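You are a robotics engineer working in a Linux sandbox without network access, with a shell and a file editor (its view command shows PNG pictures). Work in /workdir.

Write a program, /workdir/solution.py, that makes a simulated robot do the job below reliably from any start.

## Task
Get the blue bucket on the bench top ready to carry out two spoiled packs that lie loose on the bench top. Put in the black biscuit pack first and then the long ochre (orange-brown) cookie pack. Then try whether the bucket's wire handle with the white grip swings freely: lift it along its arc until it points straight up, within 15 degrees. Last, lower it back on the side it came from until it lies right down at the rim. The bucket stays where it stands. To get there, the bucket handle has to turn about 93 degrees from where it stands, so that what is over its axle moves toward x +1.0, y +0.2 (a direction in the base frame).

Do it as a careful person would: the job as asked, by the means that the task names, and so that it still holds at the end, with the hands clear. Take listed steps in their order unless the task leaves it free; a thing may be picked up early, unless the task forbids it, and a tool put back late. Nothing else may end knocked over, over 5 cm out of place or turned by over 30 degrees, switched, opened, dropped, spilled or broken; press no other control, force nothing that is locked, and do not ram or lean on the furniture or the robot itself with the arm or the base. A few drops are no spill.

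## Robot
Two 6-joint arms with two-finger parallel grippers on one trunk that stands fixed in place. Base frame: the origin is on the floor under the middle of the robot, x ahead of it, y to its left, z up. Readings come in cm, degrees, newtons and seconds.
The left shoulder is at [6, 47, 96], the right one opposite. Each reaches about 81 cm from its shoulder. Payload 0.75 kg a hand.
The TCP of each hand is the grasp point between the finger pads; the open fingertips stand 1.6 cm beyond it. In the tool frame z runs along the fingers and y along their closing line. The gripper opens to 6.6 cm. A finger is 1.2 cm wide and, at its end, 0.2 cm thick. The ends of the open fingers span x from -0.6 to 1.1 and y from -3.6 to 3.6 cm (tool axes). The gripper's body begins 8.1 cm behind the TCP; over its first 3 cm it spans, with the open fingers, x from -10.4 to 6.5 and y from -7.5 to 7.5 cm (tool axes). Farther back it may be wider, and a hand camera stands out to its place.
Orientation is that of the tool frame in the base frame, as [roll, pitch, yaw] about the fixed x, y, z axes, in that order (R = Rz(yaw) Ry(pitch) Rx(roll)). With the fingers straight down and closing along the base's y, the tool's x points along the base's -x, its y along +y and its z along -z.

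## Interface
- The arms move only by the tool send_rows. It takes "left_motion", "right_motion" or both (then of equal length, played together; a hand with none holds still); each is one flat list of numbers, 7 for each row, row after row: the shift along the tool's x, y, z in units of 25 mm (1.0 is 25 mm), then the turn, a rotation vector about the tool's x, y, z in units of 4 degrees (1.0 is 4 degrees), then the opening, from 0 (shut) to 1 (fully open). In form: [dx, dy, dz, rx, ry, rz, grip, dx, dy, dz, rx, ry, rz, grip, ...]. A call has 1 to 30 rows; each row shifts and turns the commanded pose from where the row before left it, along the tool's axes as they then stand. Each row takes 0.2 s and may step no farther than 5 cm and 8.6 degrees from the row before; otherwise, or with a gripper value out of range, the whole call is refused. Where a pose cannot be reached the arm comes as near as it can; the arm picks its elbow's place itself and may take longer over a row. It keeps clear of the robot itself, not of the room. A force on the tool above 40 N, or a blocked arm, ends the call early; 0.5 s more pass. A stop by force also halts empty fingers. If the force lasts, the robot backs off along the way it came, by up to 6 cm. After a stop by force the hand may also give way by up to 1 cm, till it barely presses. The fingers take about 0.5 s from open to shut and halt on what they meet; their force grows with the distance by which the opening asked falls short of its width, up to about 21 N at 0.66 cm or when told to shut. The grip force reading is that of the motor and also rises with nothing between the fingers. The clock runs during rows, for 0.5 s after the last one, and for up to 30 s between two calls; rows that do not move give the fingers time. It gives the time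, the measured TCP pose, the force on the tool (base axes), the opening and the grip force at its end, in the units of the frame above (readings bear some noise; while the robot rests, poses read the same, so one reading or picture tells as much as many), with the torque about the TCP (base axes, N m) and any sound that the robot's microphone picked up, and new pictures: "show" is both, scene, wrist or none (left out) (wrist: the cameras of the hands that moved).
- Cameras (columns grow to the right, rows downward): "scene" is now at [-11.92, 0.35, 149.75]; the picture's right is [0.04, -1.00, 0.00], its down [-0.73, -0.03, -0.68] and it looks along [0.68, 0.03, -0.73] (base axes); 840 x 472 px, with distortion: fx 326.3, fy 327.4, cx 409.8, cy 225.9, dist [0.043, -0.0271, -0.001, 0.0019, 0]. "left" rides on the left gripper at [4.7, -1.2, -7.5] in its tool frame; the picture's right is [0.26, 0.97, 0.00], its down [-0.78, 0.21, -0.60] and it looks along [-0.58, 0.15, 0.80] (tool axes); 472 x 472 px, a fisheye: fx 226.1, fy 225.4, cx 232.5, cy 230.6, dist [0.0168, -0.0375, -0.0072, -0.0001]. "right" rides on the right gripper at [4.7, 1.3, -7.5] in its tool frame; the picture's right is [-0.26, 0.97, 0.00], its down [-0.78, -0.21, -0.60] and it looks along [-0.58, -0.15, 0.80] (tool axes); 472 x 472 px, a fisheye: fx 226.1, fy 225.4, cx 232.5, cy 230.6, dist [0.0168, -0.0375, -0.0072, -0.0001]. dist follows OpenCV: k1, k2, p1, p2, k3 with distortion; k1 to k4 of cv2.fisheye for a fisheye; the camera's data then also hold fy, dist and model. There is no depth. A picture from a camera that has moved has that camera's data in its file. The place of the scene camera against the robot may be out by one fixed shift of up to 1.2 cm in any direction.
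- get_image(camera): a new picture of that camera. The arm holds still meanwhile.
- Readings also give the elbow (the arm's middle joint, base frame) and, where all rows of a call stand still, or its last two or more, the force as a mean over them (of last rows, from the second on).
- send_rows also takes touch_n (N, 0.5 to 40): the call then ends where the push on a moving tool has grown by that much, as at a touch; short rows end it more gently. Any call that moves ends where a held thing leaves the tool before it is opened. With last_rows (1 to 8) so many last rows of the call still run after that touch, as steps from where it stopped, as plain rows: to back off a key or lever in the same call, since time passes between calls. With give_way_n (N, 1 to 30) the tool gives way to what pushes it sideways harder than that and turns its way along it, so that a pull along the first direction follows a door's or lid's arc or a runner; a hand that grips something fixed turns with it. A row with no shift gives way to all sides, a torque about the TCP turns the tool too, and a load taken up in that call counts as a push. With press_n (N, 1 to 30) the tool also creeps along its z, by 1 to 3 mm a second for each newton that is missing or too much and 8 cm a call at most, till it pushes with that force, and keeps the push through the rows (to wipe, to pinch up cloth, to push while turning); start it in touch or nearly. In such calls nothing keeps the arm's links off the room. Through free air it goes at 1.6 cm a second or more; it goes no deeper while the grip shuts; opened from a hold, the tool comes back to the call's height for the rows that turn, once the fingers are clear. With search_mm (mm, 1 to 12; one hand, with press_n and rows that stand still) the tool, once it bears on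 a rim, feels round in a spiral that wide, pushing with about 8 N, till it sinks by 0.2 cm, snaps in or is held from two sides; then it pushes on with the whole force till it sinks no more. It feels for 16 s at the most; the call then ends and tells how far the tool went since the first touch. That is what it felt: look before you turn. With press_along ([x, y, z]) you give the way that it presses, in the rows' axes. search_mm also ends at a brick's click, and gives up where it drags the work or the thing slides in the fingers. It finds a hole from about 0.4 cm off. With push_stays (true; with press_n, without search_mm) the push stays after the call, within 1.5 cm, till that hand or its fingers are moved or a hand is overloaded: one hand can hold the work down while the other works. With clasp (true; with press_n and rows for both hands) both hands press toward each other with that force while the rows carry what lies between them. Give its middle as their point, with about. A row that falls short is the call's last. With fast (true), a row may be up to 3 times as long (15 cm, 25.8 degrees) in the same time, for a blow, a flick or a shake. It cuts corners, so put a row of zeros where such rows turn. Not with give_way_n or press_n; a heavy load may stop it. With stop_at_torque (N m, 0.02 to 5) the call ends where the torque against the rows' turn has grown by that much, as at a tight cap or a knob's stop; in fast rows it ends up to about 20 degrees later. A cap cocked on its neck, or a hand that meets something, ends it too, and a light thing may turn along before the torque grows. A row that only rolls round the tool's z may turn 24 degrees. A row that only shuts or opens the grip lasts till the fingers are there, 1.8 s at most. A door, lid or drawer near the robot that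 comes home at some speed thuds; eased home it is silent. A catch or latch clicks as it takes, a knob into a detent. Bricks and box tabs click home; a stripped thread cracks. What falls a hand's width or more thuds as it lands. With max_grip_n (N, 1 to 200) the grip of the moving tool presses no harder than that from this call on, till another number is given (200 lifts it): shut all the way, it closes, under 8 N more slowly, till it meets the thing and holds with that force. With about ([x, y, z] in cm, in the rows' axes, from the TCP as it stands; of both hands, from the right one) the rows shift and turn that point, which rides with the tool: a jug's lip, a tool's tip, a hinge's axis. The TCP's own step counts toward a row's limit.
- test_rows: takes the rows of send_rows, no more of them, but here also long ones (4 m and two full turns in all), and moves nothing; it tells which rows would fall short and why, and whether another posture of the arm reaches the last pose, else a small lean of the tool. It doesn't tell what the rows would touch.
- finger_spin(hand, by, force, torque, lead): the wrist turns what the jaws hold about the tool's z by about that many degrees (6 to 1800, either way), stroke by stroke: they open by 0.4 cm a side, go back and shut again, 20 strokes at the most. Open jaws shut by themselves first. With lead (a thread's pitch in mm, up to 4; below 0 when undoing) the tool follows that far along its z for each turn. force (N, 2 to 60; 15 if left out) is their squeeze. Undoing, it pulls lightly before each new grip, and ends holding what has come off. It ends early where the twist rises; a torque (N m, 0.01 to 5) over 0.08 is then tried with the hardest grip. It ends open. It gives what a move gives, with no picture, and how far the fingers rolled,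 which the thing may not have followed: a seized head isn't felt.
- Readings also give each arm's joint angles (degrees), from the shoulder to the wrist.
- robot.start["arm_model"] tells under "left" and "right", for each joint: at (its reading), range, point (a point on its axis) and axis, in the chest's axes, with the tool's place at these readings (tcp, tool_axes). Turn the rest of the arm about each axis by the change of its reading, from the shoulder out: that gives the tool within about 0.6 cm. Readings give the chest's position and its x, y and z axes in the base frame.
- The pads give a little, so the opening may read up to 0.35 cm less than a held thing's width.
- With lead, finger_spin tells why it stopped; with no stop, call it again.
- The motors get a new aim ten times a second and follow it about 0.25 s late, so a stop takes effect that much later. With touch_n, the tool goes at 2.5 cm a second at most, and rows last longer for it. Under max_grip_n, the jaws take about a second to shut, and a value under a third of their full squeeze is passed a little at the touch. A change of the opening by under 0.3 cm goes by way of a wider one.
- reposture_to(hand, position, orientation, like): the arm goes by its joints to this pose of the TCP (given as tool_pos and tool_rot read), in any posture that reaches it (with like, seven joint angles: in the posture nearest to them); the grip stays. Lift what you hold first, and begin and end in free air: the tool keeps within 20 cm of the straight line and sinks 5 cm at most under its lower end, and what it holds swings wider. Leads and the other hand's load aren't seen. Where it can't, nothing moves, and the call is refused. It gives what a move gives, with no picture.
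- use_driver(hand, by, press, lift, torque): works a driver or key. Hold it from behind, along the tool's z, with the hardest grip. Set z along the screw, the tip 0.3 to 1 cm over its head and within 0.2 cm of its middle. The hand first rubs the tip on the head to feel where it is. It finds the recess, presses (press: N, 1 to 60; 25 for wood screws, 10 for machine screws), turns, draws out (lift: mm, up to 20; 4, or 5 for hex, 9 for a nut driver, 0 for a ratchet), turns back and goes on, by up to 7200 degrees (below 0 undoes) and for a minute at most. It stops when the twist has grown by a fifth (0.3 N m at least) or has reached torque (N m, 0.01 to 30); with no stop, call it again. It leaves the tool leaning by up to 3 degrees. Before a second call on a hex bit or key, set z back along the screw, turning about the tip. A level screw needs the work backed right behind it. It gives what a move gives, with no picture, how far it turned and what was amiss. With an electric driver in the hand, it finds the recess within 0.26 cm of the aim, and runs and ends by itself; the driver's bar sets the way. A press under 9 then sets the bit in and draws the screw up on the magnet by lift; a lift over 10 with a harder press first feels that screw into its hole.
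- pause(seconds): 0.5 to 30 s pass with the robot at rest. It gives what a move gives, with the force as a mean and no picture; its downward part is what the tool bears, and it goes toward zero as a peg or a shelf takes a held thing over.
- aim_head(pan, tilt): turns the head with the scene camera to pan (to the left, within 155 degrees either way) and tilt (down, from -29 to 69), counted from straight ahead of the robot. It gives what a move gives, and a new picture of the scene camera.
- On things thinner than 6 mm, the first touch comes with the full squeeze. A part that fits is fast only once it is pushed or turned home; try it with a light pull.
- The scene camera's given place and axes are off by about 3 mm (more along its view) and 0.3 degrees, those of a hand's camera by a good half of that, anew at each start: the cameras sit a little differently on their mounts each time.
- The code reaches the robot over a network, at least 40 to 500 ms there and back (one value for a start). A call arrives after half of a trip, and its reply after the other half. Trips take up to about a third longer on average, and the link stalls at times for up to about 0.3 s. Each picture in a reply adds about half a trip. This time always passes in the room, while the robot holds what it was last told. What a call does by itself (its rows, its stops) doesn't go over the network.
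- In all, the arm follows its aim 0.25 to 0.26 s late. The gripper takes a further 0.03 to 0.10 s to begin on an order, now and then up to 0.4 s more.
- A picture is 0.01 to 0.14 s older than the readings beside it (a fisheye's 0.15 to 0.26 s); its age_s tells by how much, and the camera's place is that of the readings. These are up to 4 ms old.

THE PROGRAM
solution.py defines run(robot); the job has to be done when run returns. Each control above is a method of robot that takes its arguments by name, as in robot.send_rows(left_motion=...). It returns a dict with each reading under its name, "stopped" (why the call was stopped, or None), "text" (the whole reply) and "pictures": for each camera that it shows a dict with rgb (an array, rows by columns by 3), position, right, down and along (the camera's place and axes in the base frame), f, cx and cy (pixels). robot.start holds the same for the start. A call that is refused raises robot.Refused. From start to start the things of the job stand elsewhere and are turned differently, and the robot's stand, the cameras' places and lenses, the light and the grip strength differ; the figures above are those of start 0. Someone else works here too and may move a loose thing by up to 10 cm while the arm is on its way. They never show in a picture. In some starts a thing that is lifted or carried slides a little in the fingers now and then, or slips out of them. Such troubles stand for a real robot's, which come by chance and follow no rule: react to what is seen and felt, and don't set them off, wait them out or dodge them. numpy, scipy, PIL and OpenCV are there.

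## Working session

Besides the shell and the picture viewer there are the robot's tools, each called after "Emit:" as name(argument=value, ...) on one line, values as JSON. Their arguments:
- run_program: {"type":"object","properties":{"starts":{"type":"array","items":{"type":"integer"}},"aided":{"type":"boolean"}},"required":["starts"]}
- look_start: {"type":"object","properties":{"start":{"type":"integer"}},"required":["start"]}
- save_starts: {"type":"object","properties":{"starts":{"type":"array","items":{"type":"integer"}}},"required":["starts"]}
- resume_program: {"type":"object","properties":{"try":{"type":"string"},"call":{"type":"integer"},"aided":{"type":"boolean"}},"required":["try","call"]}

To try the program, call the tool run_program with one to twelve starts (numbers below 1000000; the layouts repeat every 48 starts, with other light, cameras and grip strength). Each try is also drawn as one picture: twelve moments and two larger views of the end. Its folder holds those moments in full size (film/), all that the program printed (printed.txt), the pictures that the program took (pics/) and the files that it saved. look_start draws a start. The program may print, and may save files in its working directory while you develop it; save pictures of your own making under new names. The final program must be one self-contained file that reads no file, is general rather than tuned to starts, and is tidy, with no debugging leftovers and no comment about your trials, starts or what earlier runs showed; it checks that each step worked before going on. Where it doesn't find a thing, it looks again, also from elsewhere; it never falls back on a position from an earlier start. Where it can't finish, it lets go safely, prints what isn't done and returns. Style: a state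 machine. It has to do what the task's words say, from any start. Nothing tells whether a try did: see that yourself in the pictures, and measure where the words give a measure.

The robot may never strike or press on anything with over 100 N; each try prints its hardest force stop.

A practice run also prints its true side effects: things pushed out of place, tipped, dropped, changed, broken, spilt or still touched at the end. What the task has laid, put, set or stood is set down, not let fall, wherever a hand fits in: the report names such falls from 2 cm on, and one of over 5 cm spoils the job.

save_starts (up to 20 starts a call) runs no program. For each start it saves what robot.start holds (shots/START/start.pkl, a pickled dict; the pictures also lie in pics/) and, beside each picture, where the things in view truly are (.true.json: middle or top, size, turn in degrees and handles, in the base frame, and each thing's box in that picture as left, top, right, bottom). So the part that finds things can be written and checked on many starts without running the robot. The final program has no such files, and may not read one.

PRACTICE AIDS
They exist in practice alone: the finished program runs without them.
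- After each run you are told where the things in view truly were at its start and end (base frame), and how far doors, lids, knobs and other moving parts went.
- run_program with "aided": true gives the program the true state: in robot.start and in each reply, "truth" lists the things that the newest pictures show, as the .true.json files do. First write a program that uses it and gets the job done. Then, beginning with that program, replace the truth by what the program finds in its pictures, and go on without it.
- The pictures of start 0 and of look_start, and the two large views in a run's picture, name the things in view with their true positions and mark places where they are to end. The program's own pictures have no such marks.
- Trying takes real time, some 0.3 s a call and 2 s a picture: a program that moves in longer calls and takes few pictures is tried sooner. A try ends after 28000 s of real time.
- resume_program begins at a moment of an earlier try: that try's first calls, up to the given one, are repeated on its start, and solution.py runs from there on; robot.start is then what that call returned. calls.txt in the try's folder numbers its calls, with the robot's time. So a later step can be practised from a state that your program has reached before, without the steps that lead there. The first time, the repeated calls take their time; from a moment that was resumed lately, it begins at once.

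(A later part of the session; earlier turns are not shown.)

```bash
cd /workdir; ls; wc -l dev/src/*; cat dev/build.sh
```

```text
__pycache__
dev
pics
runs
shots
solution.py
start0
   19 dev/src/00_head.py
  247 dev/src/10_geom.py
  152 dev/src/20_things.py
  158 dev/src/30_see.py
  104 dev/src/35_survey.py
  152 dev/src/37_find.py
  317 dev/src/40_plan.py
  100 dev/src/45_handle.py
  152 dev/src/50_arm.py
  474 dev/src/60_job.py
 1875 total
#!/bin/bash
# build.sh [extra files...] -> solution.py
cd /workdir; cat dev/src/*.py "$@" > solution.py; python3 -m py_compile solution.py && wc -l solution.py
```

```bash
cd /workdir; cat dev/src/60_job.py
```

```text
# ---------------------------------------------------------------- the job as a state machine

HEAD_AIMS = ((0, 44), (-20, 50), (20, 50), (0, 62))
MOST_TROUBLES, SCOOP_GRIP = 12, 12


class Job:
    """Each state is a method that does one step, checks it and returns the next state. Trouble leads to recover."""

    def __init__(self, robot):
        self.robot, self.survey = robot, Survey()
        self.arms = {side: Arm(robot, side, self.survey) for side in SHOULDER}
        self.arm = self.arms["right"]
        self.world = None
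        self.uncalibrated = list(SHOULDER)
        self.packs_left = [BLACK, OCHRE]
        self.pack = self.under = self.ways = self.move = self.pickup = None
        self.looks = self.doubts = self.stagings = self.failed_carries = 0
        self.swing = self.stage = self.upright = None
        self.bite, self.swings_begun = BITE, 0
        self.raised = self.lowered = False
        self.troubles = 0

    def run(self):
        state = self.survey_bench
        while state is not None:
            try:
                state = state()
            except (Trouble, ValueError, cv2.error) as trouble:
                print(f"Trouble in {state.__name__}: {trouble}")
                self.troubles += 1
                state = self.recover if self.troubles < MOST_TROUBLES + 4 else self.report

    def next_task(self):
        if self.troubles >= MOST_TROUBLES:
            return self.give_up
        if self.world is None:
            return self.survey_bench
        if self.uncalibrated:
            return self.calibrate
        if self.packs_left:
            return self.locate
        return self.check_handle if self.raised else self.plan_swing

    # ---- looking round

    def scene(self, aim=HEAD_AIMS[0]):
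        return View.of_scene(self.robot.aim_head(pan=aim[0], tilt=aim[1])["pictures"]["scene"])

    def park(self):
        for arm in self.arms.values():
            if arm.off(HOME) > 5:
                arm.travel(self.world, HOME)

    def refresh(self):
        """See with the arms out of the way where the bucket stands now, and where the loose packs are."""
        self.park()
        view, before = self.scene(), self.survey.bucket
        self.survey.loosen(0.1)
        if not self.survey.add(view) and not self.survey.restart(view):
            raise Trouble("the bucket is not in sight")
        if np.linalg.norm(self.survey.bucket.foot - before.foot) > 0.7:
            self.ways = None
        self.world = self.with_packs(replace(self.world, bucket=self.survey.bucket), view)

    def check_bucket_stands(self):
        view = self.scene()
        if bucket_has_moved(view, self.survey.camera(view), self.world.bucket):
            raise Trouble("the bucket is no longer where it stood")

    def with_packs(self, world, view):
        found = (find_pack(kind, view, self.survey.camera(view), world) for kind in self.packs_left)
        return replace(world, packs=tuple(pack for pack in found if pack is not None))

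    def look_down(self, place, height):
        """A hand's view of a place from above. The other arm takes over if the place is far."""
        distance = {side: np.linalg.norm((place - shoulder)[:2]) for side, shoulder in SHOULDER.items()}
        nearer = min(distance, key=distance.get)
        if self.arm.side != nearer and distance[self.arm.side] > 67:
            self.park()
            self.arm = self.arms[nearer]
        guesses = [np.array([bearing(place - SHOULDER[self.arm.side]), 20, 50, 0, 70, twist]) for twist in (0, 140)]
        self.arm.travel(self.world, overlook(self.world, self.arm.side, place, height, guesses))
        return self.arm.look()

    def peer(self, kind):
        """The pack as a hand sees it in the bucket, or None."""
        view = self.look_down(self.world.bucket.foot, 38)
        return find_in_bucket(kind, view, self.survey.camera(view), self.world.bucket)

    def other_views(self):
        """Views of the bench with the head turned, and then from the hands."""
        for aim in HEAD_AIMS[1:]:
            yield self.scene(aim)
        for side, across in (("right", -18), ("left", 18)):
            self.park()
            self.arm = self.arms[side]
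            for q in lookouts(self.world, side, self.world.bucket.foot + [0, across, 0], 3):
                self.arm.travel(self.world, q)
                yield self.arm.look()

    def survey_bench(self):
        for aim in HEAD_AIMS:
            view = self.scene(aim)
            carton = find_carton(view, self.survey.camera(view)) if self.survey.restart(view) else None
            if carton is not None:
                self.world = self.with_packs(World(self.survey.bucket, carton), view)
                return self.calibrate
        raise Trouble("the bucket and the carton are not both in sight")

    def calibrate(self):
        """Learn how an arm's joints misread, from how the bucket looks from several of its postures."""
        self.arm, views = self.arms[self.uncalibrated[0]], []
        for q in lookouts(self.world, self.arm.side, self.world.bucket.foot + 16 * UP, 4 + min(self.troubles, 3)):
            self.arm.travel(self.world, q)
            views.append(self.arm.look())
        self.park()
        self.survey.mount(self.arm.side, mount_shift(views))
        if sum(self.survey.add(view) for view in views) < 3:
            raise Trouble(f"the {self.arm.side} hand saw too little of the bucket")
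        self.world = replace(self.world, bucket=self.survey.bucket)
        self.uncalibrated.pop(0)
        return self.next_task()

    # ---- the packs

    @property
    def kind(self):
        return self.packs_left[0]

    @property
    def held(self):
        return self.move.hold.held(self.kind)

    def holds_pack(self):
        return bool(self.packs_left) and self.arm.opening == 0 and self.arm.width > 0.5

    def note_pack(self, pack):
        self.pack, self.world = pack, self.world.including(pack)

    def locate(self):
        self.refresh()
        self.looks = 0
        self.pack = next((pack for pack in self.world.packs if pack.kind is self.kind), None)
        return self.seek if self.pack is None else self.choose

    def seek(self):
        """Look for a pack that the head doesn't see: in the bucket, and all over the bench."""
        if self.peer(self.kind) is not None:
            return self.check_bucket
        self.park()
        for view in self.other_views():
            pack = find_pack(self.kind, view, self.survey.camera(view), self.world)
            if pack is not None:
                self.note_pack(pack)
                return self.choose
        raise Trouble(f"the {self.kind.name} is nowhere to be seen")

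    def choose(self):
        world = self.world.without(self.kind)
        if self.ways is None:
            self.ways = ways_into_bucket(world, self.kind, self.under)
        self.move = choose_move(world, self.pack, self.ways, may_stage=self.stagings < 3)
        if self.move is None and self.looks == 0:
            return self.inspect
        if self.move is None:
            raise Trouble(f"no arm can get at the {self.kind.name}")
        if self.move.side != self.arm.side:
            self.park()
        self.arm = self.arms[self.move.side]
        return self.reach

    def follow_pack(self, view):
        """Take the pack's place from a close view."""
        seen = find_pack(self.kind, view, self.survey.camera(view), self.world, self.pack)
        if seen is None:
            raise Trouble(f"the {self.kind.name} is no longer there")
        self.note_pack(seen)

    def inspect(self):
        """No arm seems able to take the pack, so see from close by how it truly stands."""
        self.looks += 1
        self.follow_pack(self.look_down(self.pack.centre, 28))
        return self.choose

    def reach(self):
        """Bring the hand over the pack, and see from there where the pack truly stands."""
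        self.arm.set_opening(FULL_OPENING)
        self.looks += 1
        if self.looks > 7:
            raise Trouble(f"the {self.kind.name} doesn't seem to stand still")
        approach, _, price = best_grasp(self.world.without(self.kind), self.arm.side, self.move.hold, self.pack)
        if price == np.inf:
            return self.choose
        over = approach[0] + [0, -12, 0, 0, 0, 0]
        guesses = [over, np.append(over[:5], wrap(over[5] + 180))]
        self.arm.travel(self.world, overlook(self.world, self.arm.side, self.pack.centre, 22, guesses))
        before = self.pack
        self.follow_pack(self.arm.look())
        moved = np.linalg.norm(self.pack.centre - before.centre) + abs(wrap(self.pack.yaw - before.yaw, 180)) / 10
        if self.pack.flat != before.flat or moved > 5:
            return self.choose
        return self.grasp if moved < 2 else self.reach

    def grasp(self):
        """Go in round the pack while it stays where it was seen, close on it and lift it."""
        approach, lift, price = best_grasp(self.world.without(self.kind), self.arm.side, self.move.hold, self.pack)
        if price == np.inf:
            return self.choose
        self.arm.travel(self.world, approach[0])
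        for part in (approach[:1], approach[1:3], approach[3:]):
            self.arm.creep(part)
            self.arm.settle(part[-1])
            view = self.arm.look()
            if pack_share(self.pack, view, self.survey.camera(view), self.world) < 0.6 - 0.08 * self.doubts:
                self.doubts = min(self.doubts + 1, 3)
                raise Trouble(f"the {self.kind.name} is not between the fingers")
        self.pickup = replace(self.move, goal=approach[-1], into_bucket=False)
        force, least = (SCOOP_GRIP, 0.8) if self.pack.flat else (self.kind.grip, 1.4)
        if self.arm.shut(force) < least:
            self.arm.set_opening(FULL_OPENING, rows=6)
            raise Trouble(f"the fingers missed the {self.kind.name}")
        self.world = self.world.without(self.kind)
        self.looks = self.doubts = self.failed_carries = 0
        self.arm.follow(lift[1:], 1.0)
        if not self.holds_pack():
            raise Trouble(f"the {self.kind.name} slipped out")
        return self.put_in if self.move.into_bucket else self.set_down

    def lower_and_release(self, way_in):
        self.arm.follow(way_in[:-2], 1.5)
        self.arm.follow(way_in[-2:], 0.7)
        if not self.move.into_bucket:
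            self.arm.settle(way_in[-1])
        if not self.holds_pack():
            raise Trouble(f"the {self.kind.name} slipped out")
        self.arm.ease_open(self.kind.thickness + 0.6)
        self.arm.set_opening(FULL_OPENING, rows=4)

    def put_in(self):
        way = way_out(self.world, self.arm.side, self.move.goal, self.held)
        self.arm.travel(self.world, way[-1], self.held, 2.5)
        if self.failed_carries == 0:
            self.check_bucket_stands()
        self.lower_and_release(way[::-1])
        self.arm.follow(way, 2.0)
        return self.check_bucket

    def set_down(self):
        """Stand the pack on the bench, where it can be taken in a better way."""
        side, goal = self.arm.side, self.move.goal
        way = straight(side, goal, 5 * UP)
        self.stagings += 1
        self.arm.travel(self.world, way[-1], self.held, 2.5)
        self.lower_and_release(way[::-1])
        pack = self.held.moved_to(*tool_pose(side, goal))
        self.note_pack(Pack.resting(self.kind, *pack.centre[:2], pack.yaw))
        self.arm.follow(straight(side, goal, -APPROACH * tool_pose(side, goal)[1][:, 2]), 1.5)
        return self.choose if self.troubles < MOST_TROUBLES else self.give_up

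    def check_bucket(self):
        self.under = self.peer(self.kind) or self.under
        if self.under is None or self.under.kind is not self.kind:
            raise Trouble(f"the {self.kind.name} is not in the bucket")
        print(f"The {self.kind.name} is in the bucket.")
        self.world = self.world.without(self.packs_left.pop(0))
        self.ways, self.stagings = None, 0
        return self.next_task()

    # ---- the handle

    def wire_posture(self, stage, deeper=0.0):
        return self.swing.postures(self.world.bucket, self.bite + deeper)[1][stage]

    def arc_posture(self, stage):
        return self.wire_posture(stage, CAGE_DEPTH if self.swing.loose else 0.0)

    def wire_approach(self):
        return self.swing.postures(self.world.bucket, self.bite)[0]

    def tilt(self):
        view = self.scene()
        return bucket_tilt(view, self.survey.camera(view), self.world.bucket)

    def plan_swing(self):
        self.refresh()
        swings = plan_swings(self.world)
        if not swings:
            raise Trouble("no arm can take the handle through its swing")
        self.swing, self.bite = swings[self.swings_begun // 2 % len(swings)], BITE
        self.arm = self.arms[self.swing.side]
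        self.swings_begun += 1
        self.arm.travel(self.world, self.wire_approach()[0])
        self.arm.set_opening(WIRE_OPENING)
        self.check_bucket_stands()
        return self.pinch

    def pinch_at(self, stage):
        """Close the fingertips on the wire at just the bite; false if they hold nothing."""
        goal = self.wire_posture(stage)
        self.arm.creep([goal])
        self.arm.settle(goal, self.swing.outward(self.world.bucket, stage))
        return self.arm.shut(200) > 0.2

    def pinch(self):
        """Take the resting wire. Fingers that miss it may have nudged the bucket, so it is measured each time."""
        for _ in range(3):
            self.survey.add(self.scene())
            self.survey.add(self.arm.look())
            self.world = replace(self.world, bucket=self.survey.bucket)
            if not followable(self.wire_approach()):
                raise Trouble("the wire is out of reach")
            self.upright = self.tilt()
            self.arm.creep(self.wire_approach()[:-1])
            if self.pinch_at(0):
                self.stage = 0
                return self.pass_rim
            self.arm.set_opening(WIRE_OPENING)
            self.arm.follow(self.wire_approach()[::-1], 1.5)
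            self.survey.loosen(0.5)
            self.bite += 0.17
        raise Trouble("the fingertips did not find the wire")

    def along_rim(self, stages):
        """Move the pinched wire from stage to stage; false as soon as a fingertip catches on the rim."""
        self.arm.trim = np.zeros(6)
        for self.stage in stages:
            goal = self.wire_posture(self.stage)
            self.arm.creep([goal])
            if self.arm.off(goal) > 0.65:
                self.arm.creep([goal])
            if self.arm.width < 0.2:
                raise Trouble("the wire slipped out")
            if self.arm.off(goal) > 0.65 or np.linalg.norm(self.tilt() - self.upright) > 3.3:
                return False
        return True

    def take_shallower(self, stage):
        """Go back to where the rim leaves the fingers free, and pinch the wire nearer to their tips."""
        self.arm.trim = np.zeros(6)
        self.arm.creep([self.wire_posture(k) for k in np.linspace(self.stage, stage, abs(stage - self.stage) + 1, dtype=int)])
        self.arm.settle(self.wire_posture(stage), self.swing.outward(self.world.bucket, stage))
        self.stage, self.bite = stage, self.bite - 0.15
        self.arm.set_opening(CAGE_OPENING, rows=4)
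        if self.bite < BITE - 0.8 or not self.pinch_at(stage):
            raise Trouble("the fingertips can't take the wire past the rim")

    def pass_rim(self):
        while not self.along_rim(range(1, OVER_RIM + 1)):
            self.take_shallower(0)
        if self.swing.loose:
            self.arm.settle(self.wire_posture(OVER_RIM), self.swing.outward(self.world.bucket, OVER_RIM))
            self.arm.set_opening(CAGE_OPENING, rows=4)
        return self.raise_handle

    def along_arc(self, stages):
        """Lead the wire from stage to stage above the rim."""
        for stage in stages:
            goal = self.arc_posture(stage)
            self.arm.creep([goal])
            if self.arm.off(goal) > 1.2:
                raise Trouble("the hand doesn't keep to the handle's arc")
            self.stage = stage

    def raise_handle(self):
        """Lift the handle till it points up, and feel there that the wire is still between the fingers."""
        top = len(self.swing.lifts()) - 1
        self.along_arc(range(self.stage, top + 1))
        self.arm.settle(self.arc_posture(top))
        self.raised = self.arm.shut(200) > 0.2
        if not self.raised:
            raise Trouble("the wire was lost on the way up")
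        print("The handle swings up freely.")
        if self.swing.loose:
            self.arm.set_opening(CAGE_OPENING, rows=4)
        return self.lower_handle

    def lower_handle(self):
        self.arm.trim = np.zeros(6)
        self.along_arc(range(self.stage, OVER_RIM - 1, -1))
        if self.swing.loose:
            self.arm.settle(self.arc_posture(OVER_RIM))
            self.arm.creep([self.wire_posture(OVER_RIM, CAGE_DEPTH / 2)])
            if not self.pinch_at(OVER_RIM):
                raise Trouble("the wire slipped off over the rim")
        while not self.along_rim(range(OVER_RIM - 1, -1, -1)):
            self.take_shallower(OVER_RIM)
        self.stage = None
        self.arm.set_opening(WIRE_OPENING, rows=4)
        self.arm.follow(self.wire_approach()[::-1], 1.5)
        return self.check_handle

    def check_handle(self):
        """With the arms out of the way, the handle has to be seen at rest on the side that it came from."""
        self.park()
        self.survey.loosen(0.5)
        for view in chain([self.scene()], self.other_views()):
            if self.survey.add(view, resting=False) and handle_rests(view, self.survey.camera(view), self.survey.bucket):
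                self.lowered = True
                break
        self.park()
        return self.report

    # ---- when something goes wrong

    def back_off(self):
        side, q, fingers = self.arm.side, self.arm.posture, self.arm.pose[1][:, 2]
        paths = (straight(side, q, shift) for shift in (-7 * fingers, 7 * unit(UP - fingers), -3 * fingers, 7 * UP))
        self.arm.follow(next((path for path in paths if np.isfinite(path).all()), [q]), 1.5)

    def withdraw(self, held=None):
        """Get the hand out of the bucket, or back from whatever it is close to."""
        side, q, pos = self.arm.side, self.arm.posture, self.arm.pose[0]
        if self.world.bucket.polar(pos)[0] < RIM_RADIUS - 2 and pos[2] < RIM_Z + 12:
            self.arm.follow(way_out(self.world, side, q, held), 2.0)
        elif pos[2] < BENCH_Z + 11 or free_gap(self.world, side, q) < 2:
            self.back_off()

    def leave_wire(self):
        """Go back down the handle's arc, as the wire may still be between the fingers, and let go of it there."""
        stage, self.stage = self.stage, None
        if stage > OVER_RIM:
            self.arm.set_opening(CAGE_OPENING)
            self.arm.creep([self.arc_posture(k) for k in range(stage, OVER_RIM - 1, -1)])
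        elif stage < OVER_RIM and self.arm.opening == 0 and self.arm.width > 0.2:
            self.arm.creep([self.wire_posture(k) for k in range(stage, -1, -1)])
        self.arm.set_opening(WIRE_OPENING, rows=6)
        self.back_off()
        return self.next_task()

    def aim_anew(self):
        """See again where the bucket stands, and how the pack in the hand can go in."""
        self.arm.travel(self.world, HOME, self.held, 2.5)
        self.refresh()
        self.world = self.world.without(self.kind)
        self.move = replace(self.move, goal=deepest_posture(self.world, self.arm.side, self.held, self.under)[0])
        return self.put_in

    def recover(self):
        """Go on with a pack that is still in the hand, or put it back; else get clear and take the task up anew."""
        self.arm.rest()
        self.arm.trim = np.zeros(6)
        if self.world is None:
            return self.next_task()
        if self.stage is not None:
            return self.leave_wire
        if self.holds_pack():
            self.failed_carries += 1
            if self.failed_carries > 2 or self.troubles >= MOST_TROUBLES:
                self.move = self.pickup
            self.withdraw(self.held)
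            return self.aim_anew if self.move.into_bucket else self.set_down
        self.arm.set_opening(FULL_OPENING if self.packs_left else WIRE_OPENING, rows=6)
        self.withdraw()
        return self.next_task()

    def give_up(self):
        if self.world is not None:
            self.park()
        return self.report

    def report(self):
        undone = [f"the {kind.name} is not in the bucket" for kind in self.packs_left]
        if not self.raised:
            undone.append("the handle has not been swung up and back")
        elif not self.lowered:
            undone.append("the handle was not seen back at the rim")
        print("Not done: " + "; ".join(undone) if undone else "The handle lies at the rim again. All is done.")


def run(robot):
    Job(robot).run()
```

```bash
cd /workdir; cat dev/src/00_head.py dev/src/10_geom.py dev/src/20_things.py
```

```text
"""Put the black pack and then the ochre pack into the blue bucket, and swing its handle up and back.

Lengths are in cm and angles in degrees, in the robot's base frame unless said otherwise.
"""
from dataclasses import dataclass, replace
from itertools import chain

import cv2
import numpy as np
from scipy.ndimage import binary_fill_holes, map_coordinates
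from scipy.optimize import least_squares, minimize
from scipy.spatial.transform import Rotation

UP = np.array([0.0, 0.0, 1.0])
BENCH_Z = 85.0


class Trouble(Exception):
    """A step did not work."""


# ---------------------------------------------------------------- geometry

def unit(v):
    v = np.asarray(v, float)
    return v / np.linalg.norm(v, axis=-1, keepdims=True)


def wrap(angle, period=360.0):
    return (angle + period / 2) % period - period / 2


def heading(angle):
    """Level unit vectors with these compass angles."""
    a = np.radians(angle)
    return np.stack([np.cos(a), np.sin(a), np.zeros_like(a)], -1)


def bearing(v):
    return np.degrees(np.arctan2(v[..., 1], v[..., 0]))


def turn(axis, angle):
    """Rotation matrices about a coordinate axis (0, 1 or 2)."""
    a = np.radians(np.asarray(angle, float))
    i, j = (axis + 1) % 3, (axis + 2) % 3
    m = np.zeros(a.shape + (3, 3))
    m[..., axis, axis] = 1
    m[..., i, i] = m[..., j, j] = np.cos(a)
    m[..., j, i] = np.sin(a)
    m[..., i, j] = -np.sin(a)
    return m


def from_rotvec(v):
    return Rotation.from_rotvec(v, degrees=True).as_matrix()


def to_rotvec(m):
    return Rotation.from_matrix(m).as_rotvec(degrees=True)


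def inverse(m):
    return np.swapaxes(m, -1, -2)


def apply(m, v):
    return (m @ np.asarray(v, float)[..., None])[..., 0]


def carried(points, origin, axes):
    """Points of a body, for each of its poses."""
    return points @ inverse(axes) + origin[..., None, :]


def between(a, b, count):
    """Evenly spaced vectors from a to b."""
    share = np.linspace(0, 1, count)[:, None]
    return a[..., None, :] * (1 - share) + b[..., None, :] * share


def box_edges(low, high, step=2.0):
    """Points along the edges of a box."""
    ticks = [np.linspace(a, b, int(np.ceil((b - a) / step)) + 1) for a, b in zip(low, high)]
    grid = np.stack(np.meshgrid(*ticks), -1).reshape(-1, 3)
    return grid[(np.isclose(grid, low) | np.isclose(grid, high)).sum(1) >= 2]


def box_distance(p, low, high):
    """Signed distance of points from a box."""
    d = [np.maximum(a - p[..., i], p[..., i] - b) for i, (a, b) in enumerate(zip(low, high))]
    deepest = np.maximum(np.maximum(d[0], d[1]), d[2])
    return np.where(deepest < 0, deepest, np.sqrt(sum(np.maximum(c, 0) ** 2 for c in d)))


# ---------------------------------------------------------------- the arms' kinematics and shape

SHOULDER = {"left": np.array([6.0, 47.0, 96.0]), "right": np.array([6.0, -47.0, 96.0])}
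UPPER_ARM = np.array([5.955, 0.0, 30.0])
FOREARM, HAND_LENGTH, WRIST_REACH, FULL_OPENING = 30.0, 20.0, 60.5, 6.6
# Waist, shoulder, elbow, forearm roll, wrist pitch, wrist roll: kept off the stops and the singular postures.
JOINT_LOW = np.array([-150.0, -70.0, 24.5, -168.0, 12.0, -168.0])
JOINT_HIGH = np.array([150.0, 66.0, 160.0, 168.0, 121.0, 168.0])
HOME = np.array([0.0, -19.2, 90.7, 0.0, 108.5, 0.0])

FOREARM_SHAPE = box_edges((-1.7, -1.7, 2), (1.7, 1.7, 20))
WRIST_MOTOR_SHAPE = np.vstack([box_edges((-1.9, -2.5, -5), (1.9, 2.5, 1.3)),
                               box_edges((-1.9, -2.5, -10), (1.9, 4.0, -5))])
WRIST_SHAPE = box_edges((-2.2, -2.8, -1.2), (2.0, 2.8, 7))
PALM_SHAPE = np.vstack([box_edges((-2.2, -7.3, -10.2), (2.6, 7.3, -7.2), 2.5),
                        box_edges((-10.4, -2.2, -13), (-6, 2.2, -8.6), 2.3),
                        box_edges((3.7, -2.3, -9.3), (6.3, 2.3, -7.2), 2.7),
                        box_edges((-2.2, -2.2, -14), (2.6, 2.2, -11), 3)])
# One finger, with y counted from its tip's inner face.
FINGER_SHAPE = np.array([(x, y, z) for z, xs, ys in ((1.6, (-0.1, 0.9), (0.1,)),
                                                    (0.0, (-0.7, 1.3), (0.1, 0.9)),
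                                                    (-2.0, (-1.5, 2.1), (0.3, 1.9)),
                                                    (-4.0, (-2.1, 2.9), (0.5, 2.8)),
                                                    (-6.0, (-2.3, 3.2), (0.7, 3.1))) for x in xs for y in ys])


def link_poses(side, q):
    """Origin and axes of the forearm, the wrist motor, the wrist and the tool, for joint angles q."""
    q = np.asarray(q, float)
    waist = turn(2, q[..., 0])
    elbow = SHOULDER[side] + waist @ turn(1, q[..., 1]) @ UPPER_ARM
    forearm = waist @ turn(1, q[..., 1] + q[..., 2])
    wrist = elbow + FOREARM * forearm[..., 2]
    rolled = forearm @ turn(2, q[..., 3])
    pitched = rolled @ turn(1, q[..., 4])
    tool = pitched @ turn(2, q[..., 5])
    return (elbow, forearm), (wrist, rolled), (wrist, pitched), (wrist + HAND_LENGTH * tool[..., 2], tool)


def tool_pose(side, q):
    return link_poses(side, q)[-1]


def joints_for(side, pos, axes):
    """Joint angles for tool poses, elbow up; NaN where the wrist is out of reach."""
    v = pos - HAND_LENGTH * axes[..., 2] - SHOULDER[side]
    d, upper = np.linalg.norm(v, axis=-1), np.linalg.norm(UPPER_ARM)
    offset = np.degrees(np.arctan2(UPPER_ARM[0], UPPER_ARM[2]))
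    with np.errstate(invalid="ignore"):
        at_shoulder = np.degrees(np.arccos((upper ** 2 + d ** 2 - FOREARM ** 2) / (2 * upper * d)))
        at_wrist = np.degrees(np.arccos((FOREARM ** 2 + d ** 2 - upper ** 2) / (2 * FOREARM * d)))
    waist = bearing(v)
    shoulder = np.degrees(np.arccos(v[..., 2] / d)) - at_shoulder - offset
    elbow = at_shoulder + at_wrist + offset
    m = inverse(turn(2, waist) @ turn(1, shoulder + elbow)) @ axes
    roll = np.degrees(np.arctan2(m[..., 1, 2], m[..., 0, 2]))
    pitch = np.degrees(np.arccos(np.clip(m[..., 2, 2], -1, 1)))
    twist = np.degrees(np.arctan2(m[..., 2, 1], -m[..., 2, 0]))
    return np.stack([waist, shoulder, elbow, roll, pitch, twist], -1)


def loads(side, q):
    """How hard the hand's weight bears on the shoulder and on the elbow, with 1 for a level arm."""
    (elbow, _), _, _, (pos, axes) = link_poses(side, q)
    palm, out = pos - 10 * axes[..., 2], heading(q[..., 0])
    return ((palm - SHOULDER[side]) * out).sum(-1) / 60, ((palm - elbow) * out).sum(-1) / 40


def joint_errors(side, q, errors):
    """How far the joints truly stand from their readings: six offsets, and the sag of the shoulder and the elbow."""
    sag = np.zeros(np.shape(q))
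    sag[..., 1:3] = errors[6:] * np.stack(loads(side, q), -1)
    return errors[:6] + sag


def command_lead(side, q, sense):
    """How far a command has to lie beyond a posture to get the soft joints there, against friction and weight."""
    lead = np.zeros(np.shape(q)) + sense * [0.15, 0.4, 0.43, 0.11, 0.32, 0.15] + [0, 0.8, -0.05, 0, -0.15, 0]
    lead[..., 1] += (sense[1] - 2.65) * loads(side, q)[0]
    return lead


def friction_force(side, q):
    """The force (N) that friction alone makes the arm read while shoulder and elbow turn in opposite senses."""
    lever = FOREARM / 100 * np.sin(np.radians(q[..., 2] - 11.2) / 2)
    return (2.58 + 2.0 * loads(side, q)[0]) * lever / (lever ** 2 + 0.06 ** 2)


def overstrain(side, path):
    """By how much friction may bring the force reading too near the robot's limit along each series of postures."""
    steps = np.diff(path, axis=-2)
    opposed = steps[..., 2] * np.sign(steps[..., 1]) < 0.08 * np.abs(steps[..., 1])
    return np.nan_to_num(opposed * np.maximum(friction_force(side, path[..., 1:, :]) - 33.5, 0)).max(-1)


def joint_slack(q):
    """How far postures are inside the joint limits (negative outside of them)."""
    return np.nan_to_num(np.minimum(q - JOINT_LOW, JOINT_HIGH - q).min(-1), nan=-99.0)


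def followable(q):
    """Whether the arm can pass through each series of postures (the last axis but one) without a jump."""
    return (joint_slack(q).min(-1) >= 0) & (np.nan_to_num(np.abs(np.diff(q, axis=-2))).max((-1, -2)) < 60)


def finger_points(opening):
    finger = FINGER_SHAPE + [0, opening / 2, 0]
    return np.vstack([finger, finger * [1, -1, 1]])


def arm_points(side, q):
    """Points on the outline of the arm from the elbow to the palm."""
    shapes = FOREARM_SHAPE, WRIST_MOTOR_SHAPE, WRIST_SHAPE, PALM_SHAPE
    return np.concatenate([carried(s, *pose) for s, pose in zip(shapes, link_poses(side, q))], -2)


# ---------------------------------------------------------------- cameras

def camera_axes(cam):
    return np.array([cam["right"], cam["down"], cam["along"]])


def placed(cam, position, rotation):
    """The camera at another place, and turned."""
    return dict(cam, position=position, **{key: rotation @ cam[key] for key in ("right", "down", "along")})


def project(cam, points):
    """The pixels of points."""
    p = (np.asarray(points, float) - cam["position"]) @ camera_axes(cam).T
    x, y, z, k = p[..., 0], p[..., 1], p[..., 2], cam["dist"]
    if cam["model"] == "fisheye":
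        r = np.hypot(x, y) + 1e-9
        t = np.arctan2(r, z)
        t2 = np.minimum(t, 1.2) ** 2
        s = t * (1 + t2 * (k[0] + t2 * (k[1] + t2 * (k[2] + t2 * k[3])))) / r
        u, v = x * s, y * s
    else:
        x, y = x / np.maximum(z, 1.0), y / np.maximum(z, 1.0)
        r2 = np.minimum(x * x + y * y, 2.5)
        s = 1 + r2 * (k[0] + r2 * (k[1] + r2 * k[4]))
        u = x * s + 2 * k[2] * x * y + k[3] * (r2 + 2 * x * x)
        v = y * s + 2 * k[3] * x * y + k[2] * (r2 + 2 * y * y)
    return np.stack([cam["f"] * u + cam["cx"], cam["fy"] * v + cam["cy"]], -1)


def sight_lines(cam, pixels):
    """Unit directions along which these pixels look."""
    pixels = np.asarray(pixels, float)
    u, v, k = (pixels[..., 0] - cam["cx"]) / cam["f"], (pixels[..., 1] - cam["cy"]) / cam["fy"], cam["dist"]
    if cam["model"] == "fisheye":
        t = r = np.hypot(u, v) + 1e-9
        for _ in range(8):
            t2 = np.minimum(t, 1.2) ** 2
            t = r / (1 + t2 * (k[0] + t2 * (k[1] + t2 * (k[2] + t2 * k[3]))))
        d = np.stack([u / r * np.sin(t), v / r * np.sin(t), np.cos(t)], -1)
    else:
        x, y = u, v
        for _ in range(8):
            r2 = np.minimum(x * x + y * y, 2.5)
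            s = 1 + r2 * (k[0] + r2 * (k[1] + r2 * k[4]))
            x, y = ((u - 2 * k[2] * x * y - k[3] * (r2 + 2 * x * x)) / s,
                    (v - 2 * k[3] * x * y - k[2] * (r2 + 2 * y * y)) / s)
        d = unit(np.stack([x, y, np.ones_like(x)], -1))
    return d @ camera_axes(cam)


def on_level(cam, pixels, z):
    """Where the sight lines of pixels meet the level plane at height z."""
    d = sight_lines(cam, pixels)
    return cam["position"] + d * ((z - cam["position"][2]) / np.minimum(d[..., 2:], -1e-3))


# ---------------------------------------------------------------- the things on the bench

@dataclass(frozen=True, eq=False)
class Box:
    centre: np.ndarray
    axes: np.ndarray
    size: np.ndarray

    @classmethod
    def between(cls, low, high):
        return cls((np.array(low) + high) / 2, np.eye(3), np.array(high, float) - low)

    def distance(self, p):
        return box_distance((p - self.centre) @ self.axes, -self.size / 2, self.size / 2)


# What stands at the back of the bench and beside it, from the middle of the carton's front foot.
FIXTURES = (Box.between((0, -12.2, 0), (36, 12.2, 20)),                                          # carton
            Box(np.array([-4.7, 0, 23.4]), turn(1, 38.0), np.array([11.8, 24.4, 0.6])),          # its front flap
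            Box(np.array([18, 16.1, 24.7]), turn(0, 51.0), np.array([36, 12.3, 0.6])),           # its left flap
            Box.between((-12, -90, -40), (50, -24, 70)),                                         # shelf
            Box.between((13, 22, 0), (45, 82, 32)),                                              # rack and bottle
            Box.between((-2, 58, 0), (13, 80, 3.5)),                                             # cloth
            Box.between((-4, 83.5, 0), (2, 93.5, 1.5)),                                          # tray
            Box.between((2, 81, 0), (40, 135, 23)))                                              # till
BENCH_FRONT, BENCH_RIGHT = -36.7, -26.0

FLOOR_Z, AXLE_Z, RIM_Z = BENCH_Z + 0.6, BENCH_Z + 24.5, BENCH_Z + 26.5
FOOT_RADIUS, WALL_SLOPE, RIM_RADIUS, WIRE_RADIUS = 10.3, 0.11, 13.9, 14.6
REST_LIFT, GRIP_SPAN = -3.0, 17.0


@dataclass(frozen=True, eq=False)
class Bucket:
    """Its foot's middle, and the bearing of the side on which the handle rests."""
    foot: np.ndarray
    yaw: float

    @property
    def axle(self):
        return self.foot + (AXLE_Z - BENCH_Z) * UP

    def handle_axes(self, lift):
        """Towards the grip, along the axle and the way the grip moves, with the handle lifted from level."""
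        return turn(2, self.yaw) @ turn(1, -np.asarray(lift, float))

    def wire(self, along, lift):
        """The point of the wire that lies this many degrees from the middle of the grip."""
        return self.axle + apply(self.handle_axes(lift), WIRE_RADIUS * heading(along))

    def polar(self, p):
        return np.hypot(p[..., 0] - self.foot[0], p[..., 1] - self.foot[1]), p[..., 2]

    def outside(self, p):
        """Distance from the bucket taken as a solid, without the handle."""
        r, z = self.polar(p)
        over = z - RIM_Z
        wall = r - FOOT_RADIUS - WALL_SLOPE * (np.minimum(z, RIM_Z) - BENCH_Z)
        body = np.hypot(np.maximum(wall, 0), np.maximum(over, 0)) + np.minimum(np.maximum(wall, over), 0)
        return np.minimum(body, np.hypot(r - RIM_RADIUS + 0.5, over + 0.55) - 0.55)

    def inside(self, p):
        """Distance from the wall and the rim for what is in the bucket or over it."""
        r, z = self.polar(p)
        over = z - RIM_Z
        wall = FOOT_RADIUS - 0.35 + WALL_SLOPE * (np.minimum(z, RIM_Z) - BENCH_Z) - r
        return np.hypot(np.maximum(wall, 0), np.maximum(over, 0)) + np.minimum(np.maximum(wall, over), 0)


@dataclass(frozen=True)
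class Kind:
    """A pack's size, the height at which to take it as it stands on the bench, and the grip (N) that it bears."""
    name: str
    length: float
    thickness: float
    width: float
    grasp_height: float
    grip: float


BLACK = Kind("black biscuit pack", 15.6, 4.0, 7.6, 5.9, 200)
OCHRE = Kind("ochre cookie pack", 17.0, 4.5, 6.7, 4.5, 9)


@dataclass(frozen=True, eq=False)
class Pack:
    """Its axes run along its length, its thickness and its width."""
    kind: Kind
    centre: np.ndarray
    axes: np.ndarray

    @classmethod
    def resting(cls, kind, x, y, yaw, flat=False):
        """On the bench, on its narrow side or flat."""
        height = kind.thickness if flat else kind.width
        return cls(kind, np.array([x, y, BENCH_Z + height / 2]), turn(2, yaw) @ turn(0, 90.0 * flat))

    @property
    def flat(self):
        return abs(self.axes[2, 1]) > 0.7

    @property
    def yaw(self):
        return bearing(self.axes[:, 0])

    @property
    def box(self):
        return Box(self.centre, self.axes, np.array([self.kind.length, self.kind.thickness, self.kind.width]))

    def outline(self):
        """Points on the wrapper: a rounded body and a crimped fin at each end."""
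        k = self.kind
        ring = heading(np.arange(22.5, 360, 45))[:, [2, 0, 1]] * [0, k.thickness / 1.9, k.width / 1.9]
        body = [ring + [x, 0, 0] for x in np.linspace(-1, 1, 5) * (k.length / 2 - 1.6)]
        fins = [[(x * (k.length / 2 - 0.4), 0, z * k.width / 2.3) for x in (-1, 1) for z in (-1, 0, 1)]]
        return self.centre + np.vstack(body + fins) @ self.axes.T

    def seen_from(self, origin, axes):
        return Pack(self.kind, (self.centre - origin) @ axes, axes.T @ self.axes)

    def moved_to(self, origin, axes):
        return Pack(self.kind, origin + axes @ self.centre, axes @ self.axes)


@dataclass(frozen=True, eq=False)
class World:
    """What the arms have to keep off."""
    bucket: Bucket
    carton: np.ndarray
    packs: tuple = ()

    def without(self, kind):
        return replace(self, packs=tuple(p for p in self.packs if p.kind is not kind))

    def including(self, pack):
        return replace(self, packs=self.without(pack.kind).packs + (pack,))

    def around(self, p):
        """Distance from all but the bench top and the bucket, less a margin for where the fixtures stand."""
        d = [box.distance(p - self.carton) - 1.0 for box in FIXTURES] + [k.box.distance(p) for k in self.packs]
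        return np.min(d, 0)

    def clearance(self, p):
        r, z = self.bucket.polar(p)
        handle = np.hypot(r - WIRE_RADIUS, z - AXLE_Z + 0.5) - 1.0
        return np.min([self.around(p), self.bucket.outside(p), handle], 0)

    def on_bench(self, p):
        """How far points lie within the front and the right edge of the bench top."""
        return np.minimum(p[..., 0] - self.carton[0] - BENCH_FRONT, p[..., 1] - self.carton[1] - BENCH_RIGHT)
```

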